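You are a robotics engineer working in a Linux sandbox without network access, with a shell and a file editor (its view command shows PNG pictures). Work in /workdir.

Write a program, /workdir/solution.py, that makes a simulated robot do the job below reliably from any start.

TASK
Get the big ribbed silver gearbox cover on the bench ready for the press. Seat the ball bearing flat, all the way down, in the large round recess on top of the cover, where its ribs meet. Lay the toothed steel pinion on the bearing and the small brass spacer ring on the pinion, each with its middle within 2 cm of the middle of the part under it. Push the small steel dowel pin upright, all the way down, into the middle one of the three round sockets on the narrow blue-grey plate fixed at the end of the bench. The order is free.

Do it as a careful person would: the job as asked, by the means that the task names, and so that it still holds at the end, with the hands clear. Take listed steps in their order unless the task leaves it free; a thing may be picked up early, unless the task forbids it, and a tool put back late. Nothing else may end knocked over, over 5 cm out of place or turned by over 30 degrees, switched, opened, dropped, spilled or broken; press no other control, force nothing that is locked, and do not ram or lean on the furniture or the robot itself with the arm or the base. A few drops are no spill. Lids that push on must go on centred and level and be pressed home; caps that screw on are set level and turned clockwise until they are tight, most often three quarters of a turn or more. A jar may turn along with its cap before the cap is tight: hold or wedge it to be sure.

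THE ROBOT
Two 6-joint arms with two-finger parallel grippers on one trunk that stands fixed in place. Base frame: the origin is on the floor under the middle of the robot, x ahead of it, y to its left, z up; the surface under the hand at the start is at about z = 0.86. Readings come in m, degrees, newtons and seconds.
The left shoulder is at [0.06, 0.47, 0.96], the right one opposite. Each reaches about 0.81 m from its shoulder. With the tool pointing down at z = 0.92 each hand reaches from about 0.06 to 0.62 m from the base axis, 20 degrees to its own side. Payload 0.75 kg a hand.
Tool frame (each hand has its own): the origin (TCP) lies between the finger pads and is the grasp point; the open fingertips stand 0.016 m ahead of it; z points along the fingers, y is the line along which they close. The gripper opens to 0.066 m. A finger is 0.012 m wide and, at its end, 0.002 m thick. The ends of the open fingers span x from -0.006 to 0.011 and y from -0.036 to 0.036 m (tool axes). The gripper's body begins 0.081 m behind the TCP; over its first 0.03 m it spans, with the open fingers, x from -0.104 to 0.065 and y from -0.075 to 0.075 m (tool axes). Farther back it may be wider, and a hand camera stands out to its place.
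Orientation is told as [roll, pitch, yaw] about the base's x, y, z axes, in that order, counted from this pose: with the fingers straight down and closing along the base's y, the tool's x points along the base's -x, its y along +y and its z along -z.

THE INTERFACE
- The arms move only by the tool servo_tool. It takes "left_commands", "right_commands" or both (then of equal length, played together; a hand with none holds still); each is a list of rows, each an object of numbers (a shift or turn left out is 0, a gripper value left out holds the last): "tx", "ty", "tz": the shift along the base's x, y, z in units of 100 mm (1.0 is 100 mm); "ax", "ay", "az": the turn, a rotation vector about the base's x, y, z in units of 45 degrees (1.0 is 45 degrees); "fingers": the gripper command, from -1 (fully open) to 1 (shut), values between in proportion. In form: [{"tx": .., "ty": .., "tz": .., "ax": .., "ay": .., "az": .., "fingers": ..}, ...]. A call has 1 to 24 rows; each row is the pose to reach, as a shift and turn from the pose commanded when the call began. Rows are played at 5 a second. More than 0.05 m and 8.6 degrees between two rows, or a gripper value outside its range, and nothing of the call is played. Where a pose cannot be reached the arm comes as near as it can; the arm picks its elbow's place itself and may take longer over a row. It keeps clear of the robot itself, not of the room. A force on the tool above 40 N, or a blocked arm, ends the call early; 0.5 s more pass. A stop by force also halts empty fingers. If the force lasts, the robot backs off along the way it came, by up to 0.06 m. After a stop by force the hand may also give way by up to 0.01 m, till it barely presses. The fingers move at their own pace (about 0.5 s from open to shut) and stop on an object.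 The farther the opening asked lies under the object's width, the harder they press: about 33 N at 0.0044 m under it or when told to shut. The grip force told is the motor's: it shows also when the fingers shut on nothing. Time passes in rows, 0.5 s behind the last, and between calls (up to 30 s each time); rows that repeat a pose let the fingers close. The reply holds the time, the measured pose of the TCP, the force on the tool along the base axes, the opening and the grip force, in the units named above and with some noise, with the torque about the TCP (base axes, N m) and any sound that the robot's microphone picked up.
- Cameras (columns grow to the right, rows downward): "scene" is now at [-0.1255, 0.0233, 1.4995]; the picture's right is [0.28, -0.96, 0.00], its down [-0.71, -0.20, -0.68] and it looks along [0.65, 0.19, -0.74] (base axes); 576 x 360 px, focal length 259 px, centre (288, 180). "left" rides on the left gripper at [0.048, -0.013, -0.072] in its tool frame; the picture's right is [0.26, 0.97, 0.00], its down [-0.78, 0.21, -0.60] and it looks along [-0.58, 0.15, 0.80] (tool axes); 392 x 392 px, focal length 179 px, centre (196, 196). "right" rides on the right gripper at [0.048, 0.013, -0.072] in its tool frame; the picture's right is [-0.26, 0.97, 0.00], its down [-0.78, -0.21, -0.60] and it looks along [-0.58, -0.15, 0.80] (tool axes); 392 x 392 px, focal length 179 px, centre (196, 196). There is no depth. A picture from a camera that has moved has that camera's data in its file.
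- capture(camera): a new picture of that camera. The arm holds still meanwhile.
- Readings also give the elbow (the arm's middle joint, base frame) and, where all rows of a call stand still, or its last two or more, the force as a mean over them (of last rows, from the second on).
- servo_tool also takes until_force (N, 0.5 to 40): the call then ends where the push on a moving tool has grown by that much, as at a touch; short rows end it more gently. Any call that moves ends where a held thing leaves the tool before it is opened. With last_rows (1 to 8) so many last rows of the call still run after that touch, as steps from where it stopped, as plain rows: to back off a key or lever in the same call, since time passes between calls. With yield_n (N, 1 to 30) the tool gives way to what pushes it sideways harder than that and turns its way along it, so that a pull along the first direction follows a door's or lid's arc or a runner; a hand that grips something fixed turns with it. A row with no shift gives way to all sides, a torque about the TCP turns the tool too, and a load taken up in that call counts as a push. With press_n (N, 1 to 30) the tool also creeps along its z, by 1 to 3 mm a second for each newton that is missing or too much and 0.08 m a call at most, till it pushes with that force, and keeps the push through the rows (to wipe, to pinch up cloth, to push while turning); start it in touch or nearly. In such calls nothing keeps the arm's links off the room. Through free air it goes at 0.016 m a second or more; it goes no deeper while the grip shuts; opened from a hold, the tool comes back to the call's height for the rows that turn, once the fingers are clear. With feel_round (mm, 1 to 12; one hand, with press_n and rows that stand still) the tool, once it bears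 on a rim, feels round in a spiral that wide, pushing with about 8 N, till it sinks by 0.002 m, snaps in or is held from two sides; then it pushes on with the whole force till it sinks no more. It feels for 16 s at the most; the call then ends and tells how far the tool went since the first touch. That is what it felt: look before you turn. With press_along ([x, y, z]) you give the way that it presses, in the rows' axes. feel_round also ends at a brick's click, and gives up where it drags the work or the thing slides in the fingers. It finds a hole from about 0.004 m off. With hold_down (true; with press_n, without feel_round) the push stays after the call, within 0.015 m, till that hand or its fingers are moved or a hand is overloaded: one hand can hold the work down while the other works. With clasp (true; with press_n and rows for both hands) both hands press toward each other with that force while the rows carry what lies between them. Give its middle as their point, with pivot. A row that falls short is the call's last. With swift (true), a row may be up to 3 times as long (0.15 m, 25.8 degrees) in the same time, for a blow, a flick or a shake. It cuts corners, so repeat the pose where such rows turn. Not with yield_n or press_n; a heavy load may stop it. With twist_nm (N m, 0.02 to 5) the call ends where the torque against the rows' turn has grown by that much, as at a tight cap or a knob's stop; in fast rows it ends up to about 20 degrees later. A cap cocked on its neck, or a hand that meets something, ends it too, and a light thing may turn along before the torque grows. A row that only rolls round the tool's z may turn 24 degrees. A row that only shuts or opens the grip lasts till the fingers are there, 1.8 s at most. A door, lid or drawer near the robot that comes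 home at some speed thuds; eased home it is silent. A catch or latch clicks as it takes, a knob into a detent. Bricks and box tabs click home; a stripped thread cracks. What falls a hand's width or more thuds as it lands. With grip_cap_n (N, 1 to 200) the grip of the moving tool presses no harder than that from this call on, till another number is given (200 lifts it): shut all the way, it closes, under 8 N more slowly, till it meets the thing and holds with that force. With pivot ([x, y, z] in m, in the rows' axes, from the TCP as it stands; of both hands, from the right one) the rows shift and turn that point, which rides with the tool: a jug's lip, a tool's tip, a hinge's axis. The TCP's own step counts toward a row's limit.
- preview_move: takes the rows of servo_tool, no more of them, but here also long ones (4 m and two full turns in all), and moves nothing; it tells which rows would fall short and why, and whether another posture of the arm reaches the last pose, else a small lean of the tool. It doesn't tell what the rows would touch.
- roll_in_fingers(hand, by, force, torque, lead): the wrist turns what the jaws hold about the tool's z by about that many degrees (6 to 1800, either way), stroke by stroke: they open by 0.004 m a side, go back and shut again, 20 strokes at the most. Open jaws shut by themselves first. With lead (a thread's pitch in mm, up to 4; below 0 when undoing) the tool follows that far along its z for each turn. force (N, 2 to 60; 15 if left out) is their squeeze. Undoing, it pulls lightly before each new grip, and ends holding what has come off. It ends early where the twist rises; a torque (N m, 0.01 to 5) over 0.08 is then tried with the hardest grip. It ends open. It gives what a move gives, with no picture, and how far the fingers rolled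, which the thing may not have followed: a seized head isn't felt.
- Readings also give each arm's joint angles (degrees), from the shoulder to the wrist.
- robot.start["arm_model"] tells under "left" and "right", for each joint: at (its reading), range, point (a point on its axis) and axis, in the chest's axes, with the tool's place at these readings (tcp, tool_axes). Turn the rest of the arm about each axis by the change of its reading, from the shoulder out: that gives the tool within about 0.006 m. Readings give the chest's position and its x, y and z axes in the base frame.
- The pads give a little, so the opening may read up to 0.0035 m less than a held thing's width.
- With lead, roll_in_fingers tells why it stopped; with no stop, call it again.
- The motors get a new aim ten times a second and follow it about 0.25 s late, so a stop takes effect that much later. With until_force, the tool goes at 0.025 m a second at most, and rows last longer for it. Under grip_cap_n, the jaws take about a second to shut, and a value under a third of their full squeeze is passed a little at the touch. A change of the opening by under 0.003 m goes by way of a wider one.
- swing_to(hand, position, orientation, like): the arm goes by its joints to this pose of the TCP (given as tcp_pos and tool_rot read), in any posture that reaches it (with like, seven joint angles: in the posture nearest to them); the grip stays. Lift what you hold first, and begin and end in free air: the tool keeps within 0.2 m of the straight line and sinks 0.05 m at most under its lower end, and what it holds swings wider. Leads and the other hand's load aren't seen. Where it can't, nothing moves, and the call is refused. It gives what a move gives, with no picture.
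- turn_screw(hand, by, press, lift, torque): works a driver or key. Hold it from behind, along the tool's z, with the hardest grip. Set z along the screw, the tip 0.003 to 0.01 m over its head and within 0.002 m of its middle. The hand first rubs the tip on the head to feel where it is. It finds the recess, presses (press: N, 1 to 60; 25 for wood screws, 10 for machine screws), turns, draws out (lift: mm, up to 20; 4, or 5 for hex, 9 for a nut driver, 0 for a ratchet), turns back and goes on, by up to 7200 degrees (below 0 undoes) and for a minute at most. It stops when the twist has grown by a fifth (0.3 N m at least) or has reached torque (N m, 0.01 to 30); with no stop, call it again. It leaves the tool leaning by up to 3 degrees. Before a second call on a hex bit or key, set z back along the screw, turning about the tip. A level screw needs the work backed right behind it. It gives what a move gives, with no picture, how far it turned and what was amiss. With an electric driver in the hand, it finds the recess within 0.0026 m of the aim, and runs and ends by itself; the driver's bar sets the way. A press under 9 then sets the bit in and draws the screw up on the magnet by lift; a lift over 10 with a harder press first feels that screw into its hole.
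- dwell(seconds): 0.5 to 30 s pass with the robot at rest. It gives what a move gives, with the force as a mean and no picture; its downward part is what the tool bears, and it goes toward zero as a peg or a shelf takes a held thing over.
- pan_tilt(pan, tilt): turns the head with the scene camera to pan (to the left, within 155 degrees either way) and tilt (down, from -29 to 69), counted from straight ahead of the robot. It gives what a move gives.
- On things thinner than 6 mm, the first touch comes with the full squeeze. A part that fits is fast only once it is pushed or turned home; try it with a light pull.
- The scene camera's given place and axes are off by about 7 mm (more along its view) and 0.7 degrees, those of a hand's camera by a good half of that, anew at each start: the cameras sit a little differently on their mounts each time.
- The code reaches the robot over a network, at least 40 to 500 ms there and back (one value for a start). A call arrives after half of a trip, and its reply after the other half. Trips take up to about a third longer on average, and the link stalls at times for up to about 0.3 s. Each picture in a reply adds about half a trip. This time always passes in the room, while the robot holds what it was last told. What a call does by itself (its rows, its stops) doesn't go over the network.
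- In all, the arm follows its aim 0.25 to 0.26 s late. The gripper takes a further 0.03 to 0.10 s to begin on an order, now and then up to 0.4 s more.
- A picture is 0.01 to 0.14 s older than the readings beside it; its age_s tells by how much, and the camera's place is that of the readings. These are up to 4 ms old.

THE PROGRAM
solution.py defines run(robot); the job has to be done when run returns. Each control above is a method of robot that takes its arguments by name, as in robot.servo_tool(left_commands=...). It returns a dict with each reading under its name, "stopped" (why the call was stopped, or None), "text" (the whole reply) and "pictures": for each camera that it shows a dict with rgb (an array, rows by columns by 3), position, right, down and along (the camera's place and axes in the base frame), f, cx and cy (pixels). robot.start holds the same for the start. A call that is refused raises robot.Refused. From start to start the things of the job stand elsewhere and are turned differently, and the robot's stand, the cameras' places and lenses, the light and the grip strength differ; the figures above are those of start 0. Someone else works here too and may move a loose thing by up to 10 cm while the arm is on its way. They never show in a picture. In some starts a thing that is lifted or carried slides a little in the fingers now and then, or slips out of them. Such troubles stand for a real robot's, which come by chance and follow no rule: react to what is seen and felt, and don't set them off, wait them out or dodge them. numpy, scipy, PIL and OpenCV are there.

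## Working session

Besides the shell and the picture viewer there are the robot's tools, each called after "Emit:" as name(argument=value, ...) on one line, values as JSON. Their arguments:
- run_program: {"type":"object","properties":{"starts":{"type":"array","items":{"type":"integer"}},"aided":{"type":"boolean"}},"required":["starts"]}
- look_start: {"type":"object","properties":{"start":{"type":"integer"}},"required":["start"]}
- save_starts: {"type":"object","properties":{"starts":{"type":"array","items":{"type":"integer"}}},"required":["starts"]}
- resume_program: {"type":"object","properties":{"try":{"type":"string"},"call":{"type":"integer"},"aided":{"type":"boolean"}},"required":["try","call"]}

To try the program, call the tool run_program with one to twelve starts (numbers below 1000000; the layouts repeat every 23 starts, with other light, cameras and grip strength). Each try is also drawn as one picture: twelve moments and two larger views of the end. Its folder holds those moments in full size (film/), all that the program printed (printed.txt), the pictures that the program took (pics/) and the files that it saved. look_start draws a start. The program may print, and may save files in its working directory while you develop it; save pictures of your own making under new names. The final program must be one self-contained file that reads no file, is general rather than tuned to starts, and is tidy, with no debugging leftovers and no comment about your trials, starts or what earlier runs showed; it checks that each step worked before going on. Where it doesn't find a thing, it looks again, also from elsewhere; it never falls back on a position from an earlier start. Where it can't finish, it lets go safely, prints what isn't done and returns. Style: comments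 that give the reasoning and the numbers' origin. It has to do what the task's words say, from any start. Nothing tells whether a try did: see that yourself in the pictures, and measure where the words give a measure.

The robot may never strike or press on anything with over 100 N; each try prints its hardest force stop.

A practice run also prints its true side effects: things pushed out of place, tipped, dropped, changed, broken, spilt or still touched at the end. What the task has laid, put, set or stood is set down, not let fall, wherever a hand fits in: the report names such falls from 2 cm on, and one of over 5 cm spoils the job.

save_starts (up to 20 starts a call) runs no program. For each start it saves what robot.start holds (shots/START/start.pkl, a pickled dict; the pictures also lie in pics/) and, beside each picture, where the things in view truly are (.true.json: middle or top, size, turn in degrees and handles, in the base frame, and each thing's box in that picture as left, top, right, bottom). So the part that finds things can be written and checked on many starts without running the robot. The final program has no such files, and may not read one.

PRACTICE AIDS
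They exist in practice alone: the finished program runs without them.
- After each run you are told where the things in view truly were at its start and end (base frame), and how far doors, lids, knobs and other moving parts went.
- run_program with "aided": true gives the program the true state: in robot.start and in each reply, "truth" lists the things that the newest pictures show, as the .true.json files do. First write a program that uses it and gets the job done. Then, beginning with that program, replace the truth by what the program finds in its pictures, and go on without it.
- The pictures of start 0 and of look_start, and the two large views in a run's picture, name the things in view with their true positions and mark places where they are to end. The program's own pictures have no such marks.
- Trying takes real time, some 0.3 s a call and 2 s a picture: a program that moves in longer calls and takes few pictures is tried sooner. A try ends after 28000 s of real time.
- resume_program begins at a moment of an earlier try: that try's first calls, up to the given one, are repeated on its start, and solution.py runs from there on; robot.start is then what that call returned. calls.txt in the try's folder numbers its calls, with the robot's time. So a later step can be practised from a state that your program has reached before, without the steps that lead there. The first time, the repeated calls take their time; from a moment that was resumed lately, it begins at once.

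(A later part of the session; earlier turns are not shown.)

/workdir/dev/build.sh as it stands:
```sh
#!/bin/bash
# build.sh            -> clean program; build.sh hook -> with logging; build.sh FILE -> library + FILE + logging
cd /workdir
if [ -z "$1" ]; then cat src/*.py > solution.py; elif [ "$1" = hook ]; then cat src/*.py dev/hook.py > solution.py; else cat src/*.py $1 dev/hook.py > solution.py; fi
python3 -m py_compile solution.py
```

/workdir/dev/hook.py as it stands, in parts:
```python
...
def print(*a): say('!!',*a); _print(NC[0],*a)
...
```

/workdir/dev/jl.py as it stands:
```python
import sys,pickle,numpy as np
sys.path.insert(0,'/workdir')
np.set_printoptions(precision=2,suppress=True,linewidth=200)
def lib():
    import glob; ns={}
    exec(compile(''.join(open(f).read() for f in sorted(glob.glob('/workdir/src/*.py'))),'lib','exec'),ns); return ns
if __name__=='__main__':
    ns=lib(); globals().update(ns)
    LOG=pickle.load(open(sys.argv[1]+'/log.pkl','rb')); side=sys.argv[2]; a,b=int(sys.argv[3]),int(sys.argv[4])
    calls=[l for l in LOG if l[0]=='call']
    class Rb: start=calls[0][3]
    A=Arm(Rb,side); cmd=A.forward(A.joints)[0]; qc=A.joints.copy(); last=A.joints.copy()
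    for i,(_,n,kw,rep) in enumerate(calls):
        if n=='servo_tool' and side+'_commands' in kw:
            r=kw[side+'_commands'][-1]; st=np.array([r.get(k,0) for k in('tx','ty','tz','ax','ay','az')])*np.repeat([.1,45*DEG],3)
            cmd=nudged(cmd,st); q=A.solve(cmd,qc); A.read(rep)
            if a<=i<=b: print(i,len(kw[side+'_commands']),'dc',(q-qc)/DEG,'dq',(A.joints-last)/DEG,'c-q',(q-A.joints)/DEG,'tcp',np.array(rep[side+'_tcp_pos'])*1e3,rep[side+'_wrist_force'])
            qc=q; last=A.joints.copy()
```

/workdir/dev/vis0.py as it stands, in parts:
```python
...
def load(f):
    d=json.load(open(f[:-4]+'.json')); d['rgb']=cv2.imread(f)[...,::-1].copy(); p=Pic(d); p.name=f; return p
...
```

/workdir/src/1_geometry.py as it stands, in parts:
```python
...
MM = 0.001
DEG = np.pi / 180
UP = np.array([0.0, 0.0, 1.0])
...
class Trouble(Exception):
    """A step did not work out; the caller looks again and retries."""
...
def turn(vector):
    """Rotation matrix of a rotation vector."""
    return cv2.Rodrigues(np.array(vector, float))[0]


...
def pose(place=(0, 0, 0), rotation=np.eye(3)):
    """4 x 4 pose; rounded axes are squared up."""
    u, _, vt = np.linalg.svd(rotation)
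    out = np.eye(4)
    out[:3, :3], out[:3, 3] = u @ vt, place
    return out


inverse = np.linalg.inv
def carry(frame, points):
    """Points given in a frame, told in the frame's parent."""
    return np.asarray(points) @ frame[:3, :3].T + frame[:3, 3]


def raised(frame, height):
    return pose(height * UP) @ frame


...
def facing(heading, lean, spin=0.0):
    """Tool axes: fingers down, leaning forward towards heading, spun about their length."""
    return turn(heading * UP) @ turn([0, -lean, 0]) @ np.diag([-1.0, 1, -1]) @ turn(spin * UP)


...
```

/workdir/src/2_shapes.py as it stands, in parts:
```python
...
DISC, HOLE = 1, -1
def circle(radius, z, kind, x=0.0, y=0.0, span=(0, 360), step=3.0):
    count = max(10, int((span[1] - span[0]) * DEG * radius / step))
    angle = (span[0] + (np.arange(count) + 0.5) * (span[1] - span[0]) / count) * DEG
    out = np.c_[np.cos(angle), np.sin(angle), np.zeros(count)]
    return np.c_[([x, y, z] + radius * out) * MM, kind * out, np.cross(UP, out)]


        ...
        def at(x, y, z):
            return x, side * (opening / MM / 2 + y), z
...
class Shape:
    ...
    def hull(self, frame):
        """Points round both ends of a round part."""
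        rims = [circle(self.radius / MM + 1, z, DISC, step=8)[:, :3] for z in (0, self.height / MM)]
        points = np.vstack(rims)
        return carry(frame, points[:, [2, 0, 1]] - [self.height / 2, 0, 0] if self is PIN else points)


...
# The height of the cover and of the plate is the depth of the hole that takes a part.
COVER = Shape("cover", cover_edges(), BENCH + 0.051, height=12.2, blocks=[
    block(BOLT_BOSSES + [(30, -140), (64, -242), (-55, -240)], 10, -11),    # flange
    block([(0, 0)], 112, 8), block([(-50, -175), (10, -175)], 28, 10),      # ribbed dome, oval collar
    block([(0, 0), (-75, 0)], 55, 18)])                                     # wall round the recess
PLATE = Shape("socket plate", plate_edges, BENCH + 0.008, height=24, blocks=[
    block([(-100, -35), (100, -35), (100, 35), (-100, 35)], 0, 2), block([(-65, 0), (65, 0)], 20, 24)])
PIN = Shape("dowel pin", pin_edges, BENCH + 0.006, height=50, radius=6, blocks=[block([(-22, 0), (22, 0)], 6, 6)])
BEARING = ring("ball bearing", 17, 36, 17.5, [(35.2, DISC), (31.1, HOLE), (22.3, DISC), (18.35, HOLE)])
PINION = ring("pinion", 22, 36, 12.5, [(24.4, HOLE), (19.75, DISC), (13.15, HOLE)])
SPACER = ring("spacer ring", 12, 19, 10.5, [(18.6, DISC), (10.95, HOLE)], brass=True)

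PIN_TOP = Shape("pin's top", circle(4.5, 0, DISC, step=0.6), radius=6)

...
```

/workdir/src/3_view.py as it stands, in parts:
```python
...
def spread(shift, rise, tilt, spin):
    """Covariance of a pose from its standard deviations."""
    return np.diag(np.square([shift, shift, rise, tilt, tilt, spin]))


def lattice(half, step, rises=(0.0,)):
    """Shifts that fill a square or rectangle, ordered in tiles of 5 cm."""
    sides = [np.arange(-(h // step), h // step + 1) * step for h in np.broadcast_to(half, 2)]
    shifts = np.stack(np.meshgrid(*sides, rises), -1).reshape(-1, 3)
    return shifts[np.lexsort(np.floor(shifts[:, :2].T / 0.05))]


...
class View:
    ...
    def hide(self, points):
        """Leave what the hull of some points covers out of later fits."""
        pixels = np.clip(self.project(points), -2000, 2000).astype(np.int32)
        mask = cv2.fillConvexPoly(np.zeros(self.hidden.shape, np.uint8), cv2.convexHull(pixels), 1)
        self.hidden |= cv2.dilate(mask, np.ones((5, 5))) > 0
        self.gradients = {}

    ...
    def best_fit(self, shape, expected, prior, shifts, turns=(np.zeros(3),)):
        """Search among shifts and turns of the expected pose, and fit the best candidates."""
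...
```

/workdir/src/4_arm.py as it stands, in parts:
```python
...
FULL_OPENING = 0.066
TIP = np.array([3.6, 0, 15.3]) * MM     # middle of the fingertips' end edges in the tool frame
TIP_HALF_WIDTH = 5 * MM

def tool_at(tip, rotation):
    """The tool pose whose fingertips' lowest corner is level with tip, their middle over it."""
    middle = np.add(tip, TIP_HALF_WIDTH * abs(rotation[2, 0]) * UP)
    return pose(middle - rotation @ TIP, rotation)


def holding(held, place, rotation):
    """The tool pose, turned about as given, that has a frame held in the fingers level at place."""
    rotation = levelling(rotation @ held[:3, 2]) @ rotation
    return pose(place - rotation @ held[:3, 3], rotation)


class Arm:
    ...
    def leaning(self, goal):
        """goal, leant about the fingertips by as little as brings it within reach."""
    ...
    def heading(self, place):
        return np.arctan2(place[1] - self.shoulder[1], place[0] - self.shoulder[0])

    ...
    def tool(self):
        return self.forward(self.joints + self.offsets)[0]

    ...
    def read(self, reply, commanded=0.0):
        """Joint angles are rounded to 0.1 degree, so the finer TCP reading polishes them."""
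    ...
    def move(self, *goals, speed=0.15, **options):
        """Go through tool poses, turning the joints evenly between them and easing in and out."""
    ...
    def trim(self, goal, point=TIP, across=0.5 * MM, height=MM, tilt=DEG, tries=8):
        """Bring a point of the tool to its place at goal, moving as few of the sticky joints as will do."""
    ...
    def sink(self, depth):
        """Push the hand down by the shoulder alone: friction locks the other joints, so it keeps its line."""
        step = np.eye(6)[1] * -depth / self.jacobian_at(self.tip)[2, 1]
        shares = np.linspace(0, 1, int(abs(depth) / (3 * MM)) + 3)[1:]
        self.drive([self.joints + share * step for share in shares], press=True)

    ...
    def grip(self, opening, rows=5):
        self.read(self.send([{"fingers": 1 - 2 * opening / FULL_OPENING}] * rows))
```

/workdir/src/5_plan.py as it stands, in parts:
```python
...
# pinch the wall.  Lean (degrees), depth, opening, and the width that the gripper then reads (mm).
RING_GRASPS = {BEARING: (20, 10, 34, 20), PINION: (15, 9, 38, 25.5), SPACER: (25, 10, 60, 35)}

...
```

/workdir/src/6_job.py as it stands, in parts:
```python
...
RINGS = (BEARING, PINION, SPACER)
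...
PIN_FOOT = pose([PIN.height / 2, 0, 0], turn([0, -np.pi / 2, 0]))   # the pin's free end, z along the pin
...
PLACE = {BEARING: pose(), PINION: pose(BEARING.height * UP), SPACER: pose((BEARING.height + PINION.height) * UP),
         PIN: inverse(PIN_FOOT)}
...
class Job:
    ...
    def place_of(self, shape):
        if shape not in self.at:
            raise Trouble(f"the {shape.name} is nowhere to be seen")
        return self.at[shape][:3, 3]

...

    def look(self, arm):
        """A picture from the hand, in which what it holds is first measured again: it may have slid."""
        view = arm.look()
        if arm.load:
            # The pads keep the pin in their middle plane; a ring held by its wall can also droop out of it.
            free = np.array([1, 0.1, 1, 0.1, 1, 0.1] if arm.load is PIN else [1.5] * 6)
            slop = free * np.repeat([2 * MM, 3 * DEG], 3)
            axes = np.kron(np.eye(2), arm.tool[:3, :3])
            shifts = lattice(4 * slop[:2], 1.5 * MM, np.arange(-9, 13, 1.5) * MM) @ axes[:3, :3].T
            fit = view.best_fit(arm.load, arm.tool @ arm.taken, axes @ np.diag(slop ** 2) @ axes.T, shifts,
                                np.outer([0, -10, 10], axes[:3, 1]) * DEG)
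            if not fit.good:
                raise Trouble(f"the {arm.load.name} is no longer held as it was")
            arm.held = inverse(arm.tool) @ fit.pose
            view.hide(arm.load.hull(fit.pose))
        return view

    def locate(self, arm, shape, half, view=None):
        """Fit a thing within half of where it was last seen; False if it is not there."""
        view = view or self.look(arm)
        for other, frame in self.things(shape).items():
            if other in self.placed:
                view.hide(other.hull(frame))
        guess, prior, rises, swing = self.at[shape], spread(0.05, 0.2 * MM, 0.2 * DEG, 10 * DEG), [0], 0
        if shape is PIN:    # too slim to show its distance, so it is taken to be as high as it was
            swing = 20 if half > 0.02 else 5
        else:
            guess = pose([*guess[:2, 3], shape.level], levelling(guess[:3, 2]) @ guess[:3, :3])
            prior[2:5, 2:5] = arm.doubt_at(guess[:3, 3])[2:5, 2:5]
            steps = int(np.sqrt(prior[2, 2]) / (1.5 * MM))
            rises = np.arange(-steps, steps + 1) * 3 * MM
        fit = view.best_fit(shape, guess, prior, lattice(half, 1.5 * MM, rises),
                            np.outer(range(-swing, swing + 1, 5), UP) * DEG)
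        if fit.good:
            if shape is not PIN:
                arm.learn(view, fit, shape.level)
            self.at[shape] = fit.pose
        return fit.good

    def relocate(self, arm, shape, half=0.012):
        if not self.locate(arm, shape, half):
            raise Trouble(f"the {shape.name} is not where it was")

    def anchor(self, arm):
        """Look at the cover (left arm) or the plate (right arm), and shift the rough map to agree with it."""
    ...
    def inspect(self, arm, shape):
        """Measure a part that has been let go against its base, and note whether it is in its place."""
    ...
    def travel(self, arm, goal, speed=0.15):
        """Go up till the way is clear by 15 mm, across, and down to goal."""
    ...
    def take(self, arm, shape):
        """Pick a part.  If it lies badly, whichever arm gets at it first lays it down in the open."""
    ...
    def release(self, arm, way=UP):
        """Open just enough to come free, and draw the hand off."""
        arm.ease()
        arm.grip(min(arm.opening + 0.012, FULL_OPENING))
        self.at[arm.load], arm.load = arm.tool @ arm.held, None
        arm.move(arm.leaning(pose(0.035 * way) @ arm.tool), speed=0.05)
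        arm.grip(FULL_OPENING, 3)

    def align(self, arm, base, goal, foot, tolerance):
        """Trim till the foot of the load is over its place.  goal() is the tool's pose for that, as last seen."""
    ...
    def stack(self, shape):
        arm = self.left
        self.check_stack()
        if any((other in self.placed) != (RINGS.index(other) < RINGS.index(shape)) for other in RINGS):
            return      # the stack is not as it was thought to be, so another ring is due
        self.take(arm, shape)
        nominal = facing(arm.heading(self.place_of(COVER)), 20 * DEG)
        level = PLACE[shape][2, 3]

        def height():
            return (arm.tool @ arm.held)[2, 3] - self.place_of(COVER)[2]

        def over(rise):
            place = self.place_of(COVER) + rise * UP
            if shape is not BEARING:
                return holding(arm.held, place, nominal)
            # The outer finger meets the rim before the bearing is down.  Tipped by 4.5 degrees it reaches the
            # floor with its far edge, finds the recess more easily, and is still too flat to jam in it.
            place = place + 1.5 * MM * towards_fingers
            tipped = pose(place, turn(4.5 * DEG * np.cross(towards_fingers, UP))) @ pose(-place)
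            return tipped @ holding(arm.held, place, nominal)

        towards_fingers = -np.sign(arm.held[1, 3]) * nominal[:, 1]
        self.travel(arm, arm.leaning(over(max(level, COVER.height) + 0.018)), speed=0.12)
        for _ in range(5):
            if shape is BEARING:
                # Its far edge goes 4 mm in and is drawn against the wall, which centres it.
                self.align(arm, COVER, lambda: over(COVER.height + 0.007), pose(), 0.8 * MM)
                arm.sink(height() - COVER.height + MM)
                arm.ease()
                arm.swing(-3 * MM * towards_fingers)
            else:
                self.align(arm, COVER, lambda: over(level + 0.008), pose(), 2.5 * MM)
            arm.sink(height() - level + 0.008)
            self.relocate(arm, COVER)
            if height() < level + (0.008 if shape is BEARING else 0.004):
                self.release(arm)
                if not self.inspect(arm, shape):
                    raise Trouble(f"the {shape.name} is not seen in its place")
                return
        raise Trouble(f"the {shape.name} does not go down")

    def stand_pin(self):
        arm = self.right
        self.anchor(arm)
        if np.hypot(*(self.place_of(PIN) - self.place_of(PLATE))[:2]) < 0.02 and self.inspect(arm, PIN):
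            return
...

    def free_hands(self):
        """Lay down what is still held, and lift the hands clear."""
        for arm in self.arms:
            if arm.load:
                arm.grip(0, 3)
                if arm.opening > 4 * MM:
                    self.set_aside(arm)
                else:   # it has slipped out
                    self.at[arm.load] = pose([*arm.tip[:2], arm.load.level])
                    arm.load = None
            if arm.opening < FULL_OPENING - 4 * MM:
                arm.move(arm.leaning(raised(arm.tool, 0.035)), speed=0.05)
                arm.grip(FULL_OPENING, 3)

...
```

View /workdir/v/a.png

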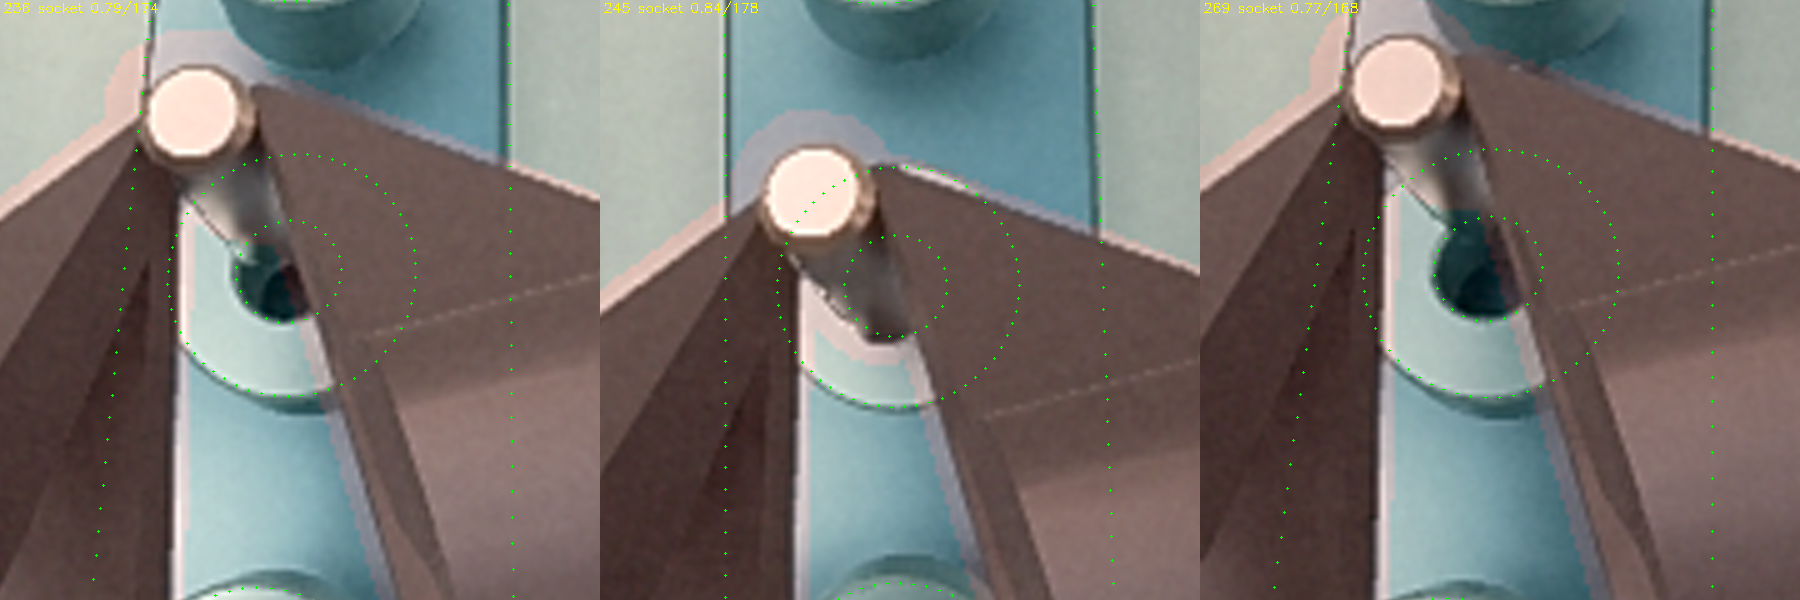

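```bash
cd /workdir; python3 dev/jl.py runs/021_start3 right 175 212 | cut -c1-210
```

```text
175 6 dc [-0.19  0.72 -0.05  0.22  0.16 -0.17] dq [-0.25 -0.03  0.08  0.59  0.   -0.8 ] c-q [-0.22 -0.69  0.77 -0.16 -3.33  0.37] tcp [ 618.  -107.5  952. ] [-2.4, -3.0, -2.4]
176 6 dc [ 0.01  0.64  0.05 -0.56 -0.02  1.84] dq [ 0.02  0.58  0.02 -0.1  -0.08  1.4 ] c-q [-0.23 -0.63  0.79 -0.62 -3.27  0.81] tcp [ 617.8 -107.4  945.4] [-0.1, 0.1, -0.1]
177 6 dc [-0.    0.   -0.01 -0.31  0.01 -0.56] dq [ 0.01  0.02 -0.   -0.6   0.09 -0.1 ] c-q [-0.25 -0.64  0.79 -0.34 -3.35  0.34] tcp [ 618.3 -108.1  945.5] [-11.5, -8.0, -3.0]
178 6 dc [ 0.   -0.    0.01 -0.03 -0.01  0.88] dq [-0.    0.01 -0.1   0.3   0.1   0.7 ] c-q [-0.24 -0.65  0.9  -0.67 -3.46  0.52] tcp [ 618.2 -107.8  945.7] [-5.9, -5.9, -1.3]
180 6 dc [-0.19  0.08 -0.2   1.74 -0.03 -3.66] dq [-0.05 -0.02 -0.02  1.49 -0.2  -3.5 ] c-q [-0.38 -0.55  0.71 -0.42 -3.28  0.36] tcp [ 617.2 -106.1  945.4] [-6.9, -4.5, -2.2]
181 6 dc [-0.    0.19  0.   -0.97  0.01  0.6 ] dq [ 0.08  0.46 -0.06 -1.3   0.01  0.7 ] c-q [-0.46 -0.82  0.78 -0.1  -3.28  0.26] tcp [ 618.2 -106.7  941.5] [0.6, 2.6, -1.7]
182 6 dc [ 0.   -0.27 -0.   -0.02  0.23  0.81] dq [-0.07 -0.03 -0.17 -0.39  0.42  1.3 ] c-q [-0.39 -1.06  0.95  0.28 -3.48 -0.23] tcp [ 619.  -108.6  942.6] [4.9, 4.3, 0.0]
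183 6 dc [ 0.   -0.2  -0.01  0.96 -0.   -0.46] dq [-0.04 -0.06 -0.02  1.81 -0.13 -1.1 ] c-q [-0.34 -1.2   0.97 -0.57 -3.35  0.42] tcp [ 617.6 -106.5  942.3] [-4.7, -2.9, -3.6]
184 6 dc [-0.    0.   -0.01 -0.73  0.01  0.06] dq [-0.03 -0.04  0.01 -0.9   0.02 -0.  ] c-q [-0.31 -1.15  0.95 -0.39 -3.36  0.48] tcp [ 618.7 -108.   943.4] [-10.2, -6.6, -5.0]
185 6 dc [ 0.   -0.    0.01  0.39 -0.01  0.21] dq [ 0.01  0.02 -0.02  0.5  -0.02  0.1 ] c-q [-0.32 -1.17  0.98 -0.5  -3.35  0.59] tcp [ 618.3 -107.2  943. ] [3.9, 4.5, -1.3]
187 6 dc [-0.17 -0.12 -0.28  1.95  0.44 -2.5 ] dq [-0.18 -0.03 -0.22  1.7   0.29 -2.3 ] c-q [-0.3  -1.26  0.92 -0.25 -3.2   0.39] tcp [ 617.9 -107.3  943.2] [8.9, 6.9, -0.3]
189 6 dc [-0.17 -0.14 -0.21  1.47  0.32 -1.72] dq [-0.08 -0.19 -0.06  0.79  0.23 -1.1 ] c-q [-0.39 -1.21  0.77  0.43 -3.11 -0.23] tcp [ 617.4 -107.7  944.7] [-3.9, -2.5, -3.8]
191 6 dc [-0.21  0.07 -0.25  1.07 -0.04 -1.24] dq [-0.23 -0.03 -0.49  1.41  0.4  -1.4 ] c-q [-0.37 -1.11  1.01  0.09 -3.56 -0.07] tcp [ 618.1 -108.1  946.9] [-8.0, -5.3, -4.3]
193 6 dc [-0.19  0.28 -0.26  1.19 -0.08 -1.26] dq [-0.19 -0.01 -0.02  0.7  -0.21 -0.9 ] c-q [-0.37 -0.82  0.78  0.57 -3.43 -0.43] tcp [ 618.9 -108.5  947.2] [-0.2, 1.2, 0.1]
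194 6 dc [ 0.    0.24  0.02 -0.03 -0.18  0.64] dq [-0.03  0.25 -0.    0.5  -0.21  0.2 ] c-q [-0.34 -0.82  0.79  0.05 -3.39  0.01] tcp [ 618.9 -107.7  944.4] [-3.2, -1.9, -1.3]
195 6 dc [-0.    0.   -0.01  0.04  0.02 -1.36] dq [-0.04 -0.02 -0.01 -0.61 -0.2  -1.  ] c-q [-0.3  -0.79  0.79  0.7  -3.18 -0.35] tcp [ 620.1 -108.4  945.6] [1.8, 2.2, 0.2]
196 6 dc [-0.    0.   -0.01  1.08  0.01 -1.99] dq [-0.   -0.01 -0.02  1.3   0.09 -1.9 ] c-q [-0.3  -0.78  0.8   0.48 -3.26 -0.44] tcp [ 618.7 -107.   944.9] [-7.6, -4.7, -3.4]
197 6 dc [ 0.   -0.    0.   -0.44 -0.    0.65] dq [ 0.02  0.04 -0.07 -0.69  0.01  0.9 ] c-q [-0.32 -0.82  0.87  0.74 -3.27 -0.69] tcp [ 619.5 -107.5  945.4] [-1.9, -1.7, -1.6]
198 6 dc [ 0.   -0.01  0.02 -0.05  0.18  1.45] dq [ 0.02 -0.    0.01  0.    0.01  1.5 ] c-q [-0.33 -0.83  0.89  0.68 -3.09 -0.73] tcp [ 619.3 -107.4  945.3] [-5.0, -3.9, -2.8]
199 6 dc [-0.   -0.    0.    0.01  0.18 -0.53] dq [-0.02 -0.02  0.    0.3   0.41 -0.9 ] c-q [-0.32 -0.81  0.89  0.4  -3.32 -0.36] tcp [ 618.5 -108.2  944.5] [0.8, -0.6, -1.4]
200 6 dc [-0.    0.01 -0.02  0.03 -0.27 -0.89] dq [-0.01  0.01 -0.05 -0.1  -0.33 -1.1 ] c-q [-0.32 -0.81  0.91  0.53 -3.26 -0.15] tcp [ 619.4 -107.4  945.5] [-1.5, -1.6, 1.1]
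201 8 dc [ 0.    2.29  0.15 -0.04 -0.05  0.02] dq [ 0.01  0.29  0.33 -0.5  -0.78  0.4 ] c-q [-0.32  1.2   0.73  0.99 -2.53 -0.53] tcp [ 619.7 -107.   941.7] [2.3, 3.3, 10.5]
203 6 dc [-0.16 -2.44 -0.07  1.35  0.14 -0.41] dq [-0.09 -0.21 -0.22  1.9   0.99 -0.6 ] c-q [-0.39 -1.04  0.87  0.44 -3.38 -0.34] tcp [ 617.7 -107.3  942.4] [-2.9, -1.0, -2.7]
204 6 dc [ 0.   -0.27 -0.02 -0.89 -0.    1.5 ] dq [-0.01 -0.03 -0.21 -1.1   0.    1.7 ] c-q [-0.37 -1.28  1.06  0.65 -3.38 -0.55] tcp [ 619.6 -108.4  945. ] [-1.0, -0.1, -4.0]
205 6 dc [-0.    0.   -0.01  0.83  0.02 -2.3 ] dq [ 0.   -0.02  0.02  0.8  -0.11 -2.  ] c-q [-0.38 -1.26  1.03  0.67 -3.25 -0.84] tcp [ 618.9 -107.1  944.8] [12.1, 10.4, 1.1]
206 6 dc [-0.   -0.   -0.    0.01  0.13 -0.61] dq [ 0.   -0.01 -0.01 -0.2   0.49 -0.6 ] c-q [-0.38 -1.25  1.04  0.89 -3.61 -0.86] tcp [ 618.5 -108.4  944. ] [-0.8, -1.5, -3.1]
207 6 dc [ 0.    0.01 -0.   -0.02 -0.32  1.12] dq [-0.01 -0.04  0.02 -0.2  -0.68  1.2 ] c-q [-0.37 -1.2   1.02  1.07 -3.26 -0.94] tcp [ 619.5 -107.3  946.1] [0.5, -0.3, -2.6]
208 6 dc [ 0.   -0.02  0.03 -0.06  0.4   1.29] dq [-0.   -0.02  0.08  0.5   0.29  0.8 ] c-q [-0.37 -1.2   0.98  0.51 -3.14 -0.45] tcp [ 618.4 -107.5  944.8] [9.8, 8.7, 0.1]
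209 6 dc [-0.    0.   -0.01 -0.36  0.01 -0.54] dq [-0.04 -0.02  0.01 -0.49  0.08 -0.3 ] c-q [-0.32 -1.18  0.96  0.64 -3.21 -0.69] tcp [ 619.2 -108.6  945. ] [-1.4, -1.5, -3.6]
210 6 dc [ 0.01 -0.    0.02 -0.06 -0.02  1.8 ] dq [ 0.01 -0.01 -0.01  0.1  -0.01  1.5 ] c-q [-0.33 -1.17  0.99  0.48 -3.23 -0.39] tcp [ 619.1 -108.3  945.2] [3.6, 5.1, -0.5]
212 6 dc [-0.17  0.12 -0.27  1.3   0.01 -3.02] dq [-0.11 -0.03 -0.18  1.6   0.23 -3.3 ] c-q [-0.38 -1.02  0.9   0.18 -3.44 -0.11] tcp [ 618.1 -107.6  945.5] [-9.7, -6.5, -2.9]
```

```bash
cd /workdir; python3 - <<'E'
import re
def sub(f,a,b,n=1):
    s=open(f).read(); assert s.count(a)>=1,(f,a); open(f,'w').write(s.replace(a,b) if n==0 else s.replace(a,b,n))
sub('src/4_arm.py','''TIP = np.array([3.6, 0, 15.3]) * MM     # middle of the fingertips' end edges in the tool frame
TIP_HALF_WIDTH = 5 * MM''','''TIP = np.array([4, 0, 16]) * MM     # middle of the fingertips' end edges in the tool frame
TIP_HALF_WIDTH = 7 * MM             # they reach to x = 11 mm, as the robot's description gives it''')
sub('src/5_plan.py','{BEARING: (20, 10, 34, 20), PINION: (15, 9, 38, 25.5), SPACER: (25, 10, 60, 35)}','{BEARING: (20, 11.5, 34, 20), PINION: (15, 10.5, 38, 25.5), SPACER: (25, 10.5, 60, 35)}')
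sub('src/2_shapes.py','circle(4.5, 0, DISC, step=0.6)','circle(4.6, 0, DISC, step=0.6)')
sub('src/2_shapes.py','BENCH + 0.051, height=12.2','BENCH + 0.051, height=14')
s=open('src/6_job.py').read()
a=s.index('    def look(self, arm):'); b=s.index('    def locate(')
s=s[:a]+'''    def measure_load(self, arm, view):
        """Fit what the fingers hold: it may have drooped or slid."""
        # The pads keep the pin in their middle plane; a ring held by its wall can also droop out of it.
        free = np.array([1, 0.1, 1, 0.1, 1, 0.1] if arm.load is PIN else [1.5] * 6)
        slop = free * np.repeat([2 * MM, 3 * DEG], 3)
        axes = np.kron(np.eye(2), arm.tool[:3, :3])
        shifts = lattice(4 * slop[:2], 1.5 * MM, np.arange(-9, 13, 1.5) * MM) @ axes[:3, :3].T
        fit = view.best_fit(arm.load, arm.tool @ arm.taken, axes @ np.diag(slop ** 2) @ axes.T, shifts,
                            np.outer([0, -10, 10], axes[:3, 1]) * DEG)
        if not fit.good:
            raise Trouble(f"the {arm.load.name} is no longer held as it was")
        arm.held = inverse(arm.tool) @ fit.pose

    def look(self, arm):
        """A picture from the hand, with what it holds left out."""
        view = arm.look()
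        if arm.load in RINGS:
            self.measure_load(arm, view)
        if arm.load:
            view.hide(arm.load.hull(arm.tool @ arm.held))
        return view

'''+s[b:]
a=s.index("        nominal = facing(arm.heading(self.place_of(COVER)), 20 * DEG)"); b=s.index('    def free_hands(')
s=s[:a]+'''        nominal = facing(arm.heading(self.place_of(COVER)), 20 * DEG)
        level = max(PLACE[shape][2, 3], COVER.height)   # of what it meets first

        def height():
            return (arm.tool @ arm.held)[2, 3] - self.place_of(COVER)[2] - level

        def over(rise):
            return holding(arm.held, self.place_of(COVER) + (level + rise) * UP, nominal)

        self.travel(arm, arm.leaning(over(0.018)), speed=0.12)
        self.align(arm, COVER, lambda: over(0.006), pose(), 0.8 * MM if shape is BEARING else 2.5 * MM)
        arm.sink(height() + 0.010)
        self.relocate(arm, COVER)
        if height() > 0.004:
            raise Trouble(f"the {shape.name} does not go down")
        self.release(arm)
        for _ in range(5):
            if self.inspect(arm, shape):
                return
            if shape is not BEARING:
                break
            self.press_home(arm)
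        raise Trouble(f"the {shape.name} is not seen in its place")

    def press_home(self, arm):
        """Push the high side of a cocked bearing down with the shut fingers, and draw it towards the middle."""
        frame = self.at[BEARING]
        off = (self.place_of(COVER) - frame[:3, 3]) * [1, 1, 0]
        way = off + 0.02 * frame[:3, 2] * [1, 1, 0]     # it leans to the side that has gone in
        way /= np.linalg.norm(way)
        spot = carry(frame, BEARING.height * UP - 0.026 * way @ frame[:3, :3])
        rotation = facing(arm.heading(spot), 20 * DEG)
        drawn = spot + (np.linalg.norm(off) + 0.006) * way - 0.012 * UP
        home = np.r_[drawn[:2], self.place_of(COVER)[2] + BEARING.height - 0.012]
        arm.grip(0)
        arm.move(tool_at(spot + 0.008 * UP, rotation), speed=0.06)
        arm.trim(tool_at(spot + 0.005 * UP, rotation), across=1.5 * MM, height=2 * MM, tilt=3 * DEG)
        arm.move(*(tool_at(tip, rotation) for tip in (spot, drawn, home)), speed=0.01, press=True)
        arm.move(arm.leaning(raised(arm.tool, 0.04)), speed=0.05)
        arm.grip(FULL_OPENING, 3)

    def pin_top(self, arm):
        """Where the camera shows the top of the pin in the fingers, at the distance at which it was last seen."""
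        view, top = arm.look(), arm.tool @ arm.held @ PIN_FOOT @ pose(PIN.height * UP)
        fit = view.best_fit(PIN_TOP, top, spread(3 * MM, 0.1 * MM, DEG, DEG), lattice(3 * MM, MM))
        return (inverse(arm.tool) @ fit.pose)[:3, 3]

    def stand_pin(self):
        arm = self.right
        self.anchor(arm)
        if np.hypot(*(self.place_of(PIN) - self.place_of(PLATE))[:2]) < 0.02 and self.inspect(arm, PIN):
            return
        self.take(arm, PIN)
        azimuth = arm.heading(self.place_of(PLATE)) - 15 * DEG  # half a turn of the wrist is just past its range
        nominal = facing(azimuth, 50 * DEG, np.pi)

        def height():
            return (arm.tool @ arm.held @ PIN_FOOT)[2, 3] - self.place_of(PLATE)[2]

        def over(rise, ahead=0.0, aside=0.0):
            place = self.place_of(PLATE) + turn(azimuth * UP) @ [ahead, aside, rise]
            return holding(arm.held @ PIN_FOOT, place, nominal)

        # Rubbing round on the rim would swing the pin in the fingers, so it is tried straight down, lightly.
        rim, top = PLATE.height, None
        for ahead, aside in MM * np.array([(0, 0), (0, 0), (1, 0), (-1, 0), (0, 1), (0, -1), (2, 0), (-2, 0)] * 2):
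            if top is None or np.linalg.norm(self.pin_top(arm) - top) > 0.4 * MM:
                # The pin's foot cannot be told from the dark hole, so it is measured over the bare bench.
                self.travel(arm, arm.leaning(over(rim + 0.02, aside=0.06)), speed=0.12)
                self.measure_load(arm, arm.look())
                top = self.pin_top(arm)
                self.travel(arm, arm.leaning(over(rim + 0.018)), speed=0.06)
            self.align(arm, PLATE, lambda: over(rim + 0.004, ahead, aside), PIN_FOOT, 0.7 * MM)
            arm.sink(height() - rim + 0.010)
            if height() < rim - 0.004:
                arm.sink(height() + 0.014)
                self.relocate(arm, PLATE)
            if height() < 0.007:
                self.release(arm, -arm.tool[:3, 2])
                if not self.inspect(arm, PIN):
                    raise Trouble("the dowel pin is not seen in its socket")
                return
            arm.move(raised(arm.tool, rim + 0.005 - height()), speed=0.03)
        raise Trouble("the dowel pin does not go into its socket")

'''+s[b:]
open('src/6_job.py','w').write(s)
E
dev/build.sh hook; python3 - <<'E'
import json,glob
for n in range(23):
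    t={x['name']:x for x in json.load(open('/workdir/shots/%d/pics/000_scene.true.json'%n))['things']}
    g=lambda k:(t[k].get('centre') or t[k].get('top'))[:2] if k in t else None
    print(n,g('cover bearing seat'),g('middle dowel socket'),t.get('middle dowel socket',{}).get('yaw'),g('ball bearing'),g('steel pinion'),g('twelve millimetre brass spacer'),g('dowel pin'),g('sponge'))
E
```

```text
0 [0.57, 0.22] [0.63, -0.15] -90.0 [0.365, 0.076] [0.34, 0.35] [0.277, -0.049] [0.445, -0.06] [0.45, 0.55]
1 [0.57, 0.22] [0.63, -0.15] -90.0 [0.322, 0.22] [0.338, 0.368] [0.299, 0.039] [0.445, -0.06] [0.45, 0.55]
2 [0.57, 0.22] [0.63, -0.15] -90.0 [0.353, 0.206] [0.327, 0.375] [0.362, 0.034] [0.445, -0.06] None
3 [0.57, 0.27] [0.63, -0.1] -90.0 [0.327, 0.259] [0.349, 0.402] [0.359, 0.133] [0.445, -0.01] None
4 [0.57, 0.22] [0.63, -0.15] -90.0 [0.338, 0.128] [0.328, 0.323] [0.368, 0.006] [0.445, -0.06] [0.45, 0.55]
5 [0.57, 0.22] [0.63, -0.15] -90.0 [0.28, 0.171] [0.322, 0.277] [0.318, -0.048] [0.445, -0.06] None
6 [0.57, 0.22] [0.63, -0.15] -90.0 [0.316, 0.148] [0.356, 0.362] [0.273, 0.02] [0.445, -0.06] [0.45, 0.55]
7 [0.52, 0.17] [0.58, -0.2] -90.0 [0.291, 0.13] [0.274, 0.264] [0.246, -0.074] [0.395, -0.11] None
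8 [0.57, 0.22] [0.63, -0.15] -90.0 [0.299, 0.178] [0.347, 0.41] [0.375, 0.004] [0.445, -0.06] None
9 [0.57, 0.22] [0.63, -0.15] -90.0 [0.281, 0.204] [0.313, 0.389] [0.352, -0.087] [0.445, -0.06] None
10 [0.57, 0.22] [0.63, -0.15] -90.0 [0.316, 0.198] [0.367, 0.335] [0.305, -0.027] [0.445, -0.06] [0.45, 0.55]
11 [0.57, 0.22] [0.63, -0.15] -90.0 [0.363, 0.16] [0.333, 0.374] [0.271, 0.057] [0.445, -0.06] [0.45, 0.55]
12 [0.57, 0.22] [0.63, -0.15] -90.0 [0.308, 0.162] [0.318, 0.404] [0.321, 0.066] [0.445, -0.06] None
13 [0.52, 0.17] [0.58, -0.2] -90.0 [0.306, 0.073] [0.271, 0.233] [0.215, 0.087] [0.395, -0.11] [0.4, 0.5]
14 [0.57, 0.22] [0.63, -0.15] -90.0 [0.316, 0.212] [0.345, 0.326] [0.283, 0.068] [0.445, -0.06] None
15 [0.57, 0.22] [0.63, -0.15] -90.0 [0.336, 0.08] [0.318, 0.411] [0.341, -0.034] [0.445, -0.06] [0.45, 0.55]
16 [0.57, 0.22] [0.63, -0.15] -90.0 [0.285, 0.165] [0.302, 0.327] [0.307, -0.111] [0.445, -0.06] None
17 [0.57, 0.22] [0.63, -0.15] -90.0 [0.338, 0.168] [0.331, 0.413] [0.297, -0.072] [0.445, -0.06] None
18 [0.57, 0.22] [0.63, -0.15] -90.0 [0.3, 0.12] [0.327, 0.336] [0.358, -0.001] [0.445, -0.06] None
19 [0.52, 0.22] [0.58, -0.15] -90.0 [0.233, 0.11] [0.279, 0.347] [0.281, -0.09] [0.395, -0.06] [0.4, 0.55]
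20 [0.57, 0.22] [0.63, -0.15] -90.0 [0.335, 0.173] [0.356, 0.293] [0.315, -0.006] [0.445, -0.06] None
21 [0.57, 0.22] [0.63, -0.15] -90.0 [0.355, 0.2] [0.301, 0.31] [0.315, 0.082] [0.445, -0.06] [0.45, 0.55]
22 [0.52, 0.22] [0.58, -0.15] -90.0 [0.309, 0.205] [0.29, 0.337] [0.237, 0.038] [0.395, -0.06] [0.4, 0.55]
```

View /workdir/start0/pics/000_scene.png

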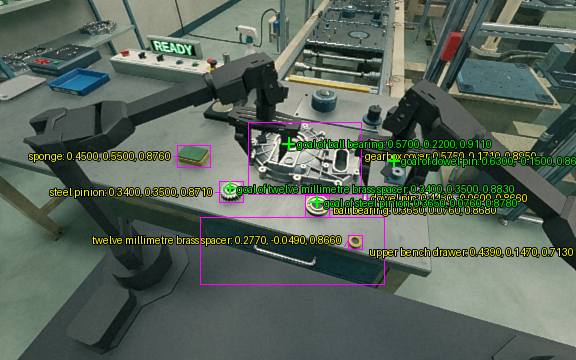

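Emit:
run_program(starts=[0,3,7,13], aided=true)

```text
start 0: the program ran to its end; ended at 798 s after 403 calls; force stops 0; side effects: none; picture: runs/022_start0/film.png
truly, at the start (base frame, m): ball bearing middle [0.365, 0.076, 0.868], turned -93.0 degrees; cover bearing seat top [0.57, 0.22, 0.911], turned -44.0 degrees; steel pinion middle [0.34, 0.35, 0.871], turned 103.0 degrees; twelve millimetre brass spacer middle [0.277, -0.049, 0.866], turned 42.0 degrees; dowel pin middle [0.445, -0.06, 0.866], turned -90.0 degrees; middle dowel socket top [0.63, -0.15, 0.868], turned -90.0 degrees; gearbox cover middle [0.575, 0.171, 0.895], turned -90.0 degrees; upper bench drawer middle [0.439, 0.147, 0.713], slid to 0.0 (shut 0.0, open 0.38); sponge middle [0.45, 0.55, 0.876]
truly, at the end (base frame, m): ball bearing middle [0.57, 0.22, 0.927], turned -65.0 degrees; cover bearing seat top [0.57, 0.22, 0.911], turned -44.0 degrees; steel pinion middle [0.34, 0.35, 0.871], turned 103.0 degrees; twelve millimetre brass spacer middle [0.277, -0.049, 0.866], turned 42.0 degrees; dowel pin middle [0.63, -0.15, 0.893], turned 115.0 degrees; middle dowel socket top [0.63, -0.15, 0.868], turned -90.0 degrees; sponge middle [0.45, 0.55, 0.876]
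truly, parts that move: upper bench drawer slides from 0 (shut) to 380 (open) mm: 0 at the start, 0 to 0 on the way, 0 at the end; gauge plunger slides from 0 (shut) to 35 (open) mm: -0 at the start, -0 to -0 on the way, -0 at the end; lower bench drawer slides from 0 (shut) to 380 (open) mm: 0 at the start, 0 to 0 on the way, 0 at the end
78 the ball bearing is not seen in its place
92 the ball bearing is not where the head camera showed it
106 the ball bearing is not where the head camera showed it
120 the ball bearing is not where the head camera showed it
134 the ball bearing is not where the head camera showed it
148 the ball bearing is not where the head camera showed it
162 the ball bearing is not where the head camera showed it
403 not done: ball bearing, pinion, spacer ring
calls 403 t 798 cpu 107

start 3: the program ran to its end; ended at 2596 s after 1409 calls; force stops 0; side effects: none; picture: runs/022_start3/film.png
truly, at the start (base frame, m): ball bearing middle [0.327, 0.259, 0.868], turned 85.0 degrees; cover bearing seat top [0.57, 0.27, 0.911], turned -44.0 degrees; steel pinion middle [0.349, 0.402, 0.871], turned -180.0 degrees; twelve millimetre brass spacer middle [0.359, 0.133, 0.866], turned 136.0 degrees; dowel pin middle [0.445, -0.01, 0.866], turned -90.0 degrees; middle dowel socket top [0.63, -0.1, 0.868], turned -90.0 degrees; gearbox cover middle [0.575, 0.221, 0.895], turned -90.0 degrees; upper bench drawer middle [0.439, 0.197, 0.713], slid to 0.0 (shut 0.0, open 0.38)
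truly, at the end (base frame, m): ball bearing middle [0.57, 0.27, 0.92], turned 103.0 degrees; cover bearing seat top [0.57, 0.27, 0.911], turned -44.0 degrees; steel pinion middle [0.349, 0.402, 0.871], turned -180.0 degrees; twelve millimetre brass spacer middle [0.359, 0.133, 0.866], turned 136.0 degrees; middle dowel socket top [0.63, -0.1, 0.868], turned -90.0 degrees; sponge middle [0.45, 0.6, 0.876]
truly, parts that move: upper bench drawer slides from 0 (shut) to 380 (open) mm: 0 at the start, 0 to 0 on the way, 0 at the end; gauge plunger slides from 0 (shut) to 35 (open) mm: -0 at the start, -0 to -0 on the way, -0 at the end; lower bench drawer slides from 0 (shut) to 380 (open) mm: 0 at the start, 0 to 0 on the way, 0 at the end
49 the ball bearing is not where the head camera showed it
63 the ball bearing is not where the head camera showed it
77 the ball bearing is not where the head camera showed it
91 the ball bearing is not where the head camera showed it
105 the ball bearing is not where the head camera showed it
119 the ball bearing is not where the head camera showed it
133 the ball bearing is not where the head camera showed it
970 the dowel pin does not go into its socket
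1409 not done: ball bearing, pinion, spacer ring
calls 1409 t 2595 cpu 138

start 7: the program ran to its end; ended at 538 s after 277 calls; force stops 0; side effects: none; picture: runs/022_start7/film.png
truly, at the start (base frame, m): ball bearing middle [0.291, 0.13, 0.868], turned -8.0 degrees; cover bearing seat top [0.52, 0.17, 0.911], turned -44.0 degrees; steel pinion middle [0.274, 0.264, 0.871], turned 34.0 degrees; twelve millimetre brass spacer middle [0.246, -0.074, 0.866], turned 150.0 degrees; dowel pin middle [0.395, -0.11, 0.866], turned -90.0 degrees; middle dowel socket top [0.58, -0.2, 0.868], turned -90.0 degrees; gearbox cover middle [0.525, 0.121, 0.895], turned -90.0 degrees; upper bench drawer middle [0.389, 0.097, 0.713], slid to 0.0 (shut 0.0, open 0.38)
truly, at the end (base frame, m): ball bearing middle [0.52, 0.17, 0.92], turned 34.0 degrees; cover bearing seat top [0.52, 0.17, 0.911], turned -44.0 degrees; steel pinion middle [0.519, 0.172, 0.94], turned 44.0 degrees; twelve millimetre brass spacer middle [0.519, 0.17, 0.957], turned -173.0 degrees; middle dowel socket top [0.58, -0.2, 0.868], turned -90.0 degrees; sponge middle [0.4, 0.5, 0.876]; gauge plunger middle [0.7, 0.53, 1.006], slid to -0.0 (shut 0.0, open 0.035)
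truly, parts that move: upper bench drawer slides from 0 (shut) to 380 (open) mm: 0 at the start, 0 to 0 on the way, 0 at the end; gauge plunger slides from 0 (shut) to 35 (open) mm: -0 at the start, -0 to -0 on the way, -0 at the end; lower bench drawer slides from 0 (shut) to 380 (open) mm: 0 at the start, 0 to 0 on the way, 0 at the end
21 the ball bearing is no longer held as it was
36 the ball bearing is not where it was
195 the ball bearing is not where the head camera showed it
211 the ball bearing is not where the head camera showed it
230 the ball bearing is not where the head camera showed it
246 the ball bearing is not where the head camera showed it
262 the ball bearing is not where the head camera showed it
277 not done: ball bearing, pinion, spacer ring
calls 277 t 538 cpu 104

start 13: the program ran to its end; ended at 907 s after 438 calls; force stops 0; side effects: none; picture: runs/022_start13/film.png
truly, at the start (base frame, m): ball bearing middle [0.306, 0.073, 0.868], turned 153.0 degrees; cover bearing seat top [0.52, 0.17, 0.911], turned -44.0 degrees; steel pinion middle [0.271, 0.233, 0.871], turned 123.0 degrees; twelve millimetre brass spacer middle [0.215, 0.087, 0.866], turned 90.0 degrees; dowel pin middle [0.395, -0.11, 0.866], turned -90.0 degrees; middle dowel socket top [0.58, -0.2, 0.868], turned -90.0 degrees; gearbox cover middle [0.525, 0.121, 0.895], turned -90.0 degrees; sponge middle [0.4, 0.5, 0.876]; upper bench drawer middle [0.389, 0.097, 0.713], slid to 0.0 (shut 0.0, open 0.38)
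truly, at the end (base frame, m): ball bearing middle [0.52, 0.17, 0.926], turned 136.0 degrees; cover bearing seat top [0.52, 0.17, 0.911], turned -44.0 degrees; steel pinion middle [0.271, 0.233, 0.871], turned 123.0 degrees; twelve millimetre brass spacer middle [0.215, 0.087, 0.866], turned 90.0 degrees; dowel pin middle [0.58, -0.2, 0.893], turned 120.0 degrees; middle dowel socket top [0.58, -0.2, 0.868], turned -90.0 degrees; sponge middle [0.4, 0.5, 0.876]; gauge plunger middle [0.7, 0.53, 1.006], slid to -0.0 (shut 0.0, open 0.035)
truly, parts that move: upper bench drawer slides from 0 (shut) to 380 (open) mm: 0 at the start, 0 to 0 on the way, 0 at the end; gauge plunger slides from 0 (shut) to 35 (open) mm: -0 at the start, -0 to -0 on the way, -0 at the end
21 the left arm was stopped: stopped in row 8 (left hand): the held thing left the tool; the commanded pose is now the measured one
96 the ball bearing is not seen in its place
109 the ball bearing is not where the head camera showed it
122 the ball bearing is not where the head camera showed it
135 the ball bearing is not where the head camera showed it
148 the ball bearing is not where the head camera showed it
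161 the ball bearing is not where the head camera showed it
438 not done: ball bearing, pinion, spacer ring
calls 438 t 906 cpu 110
```

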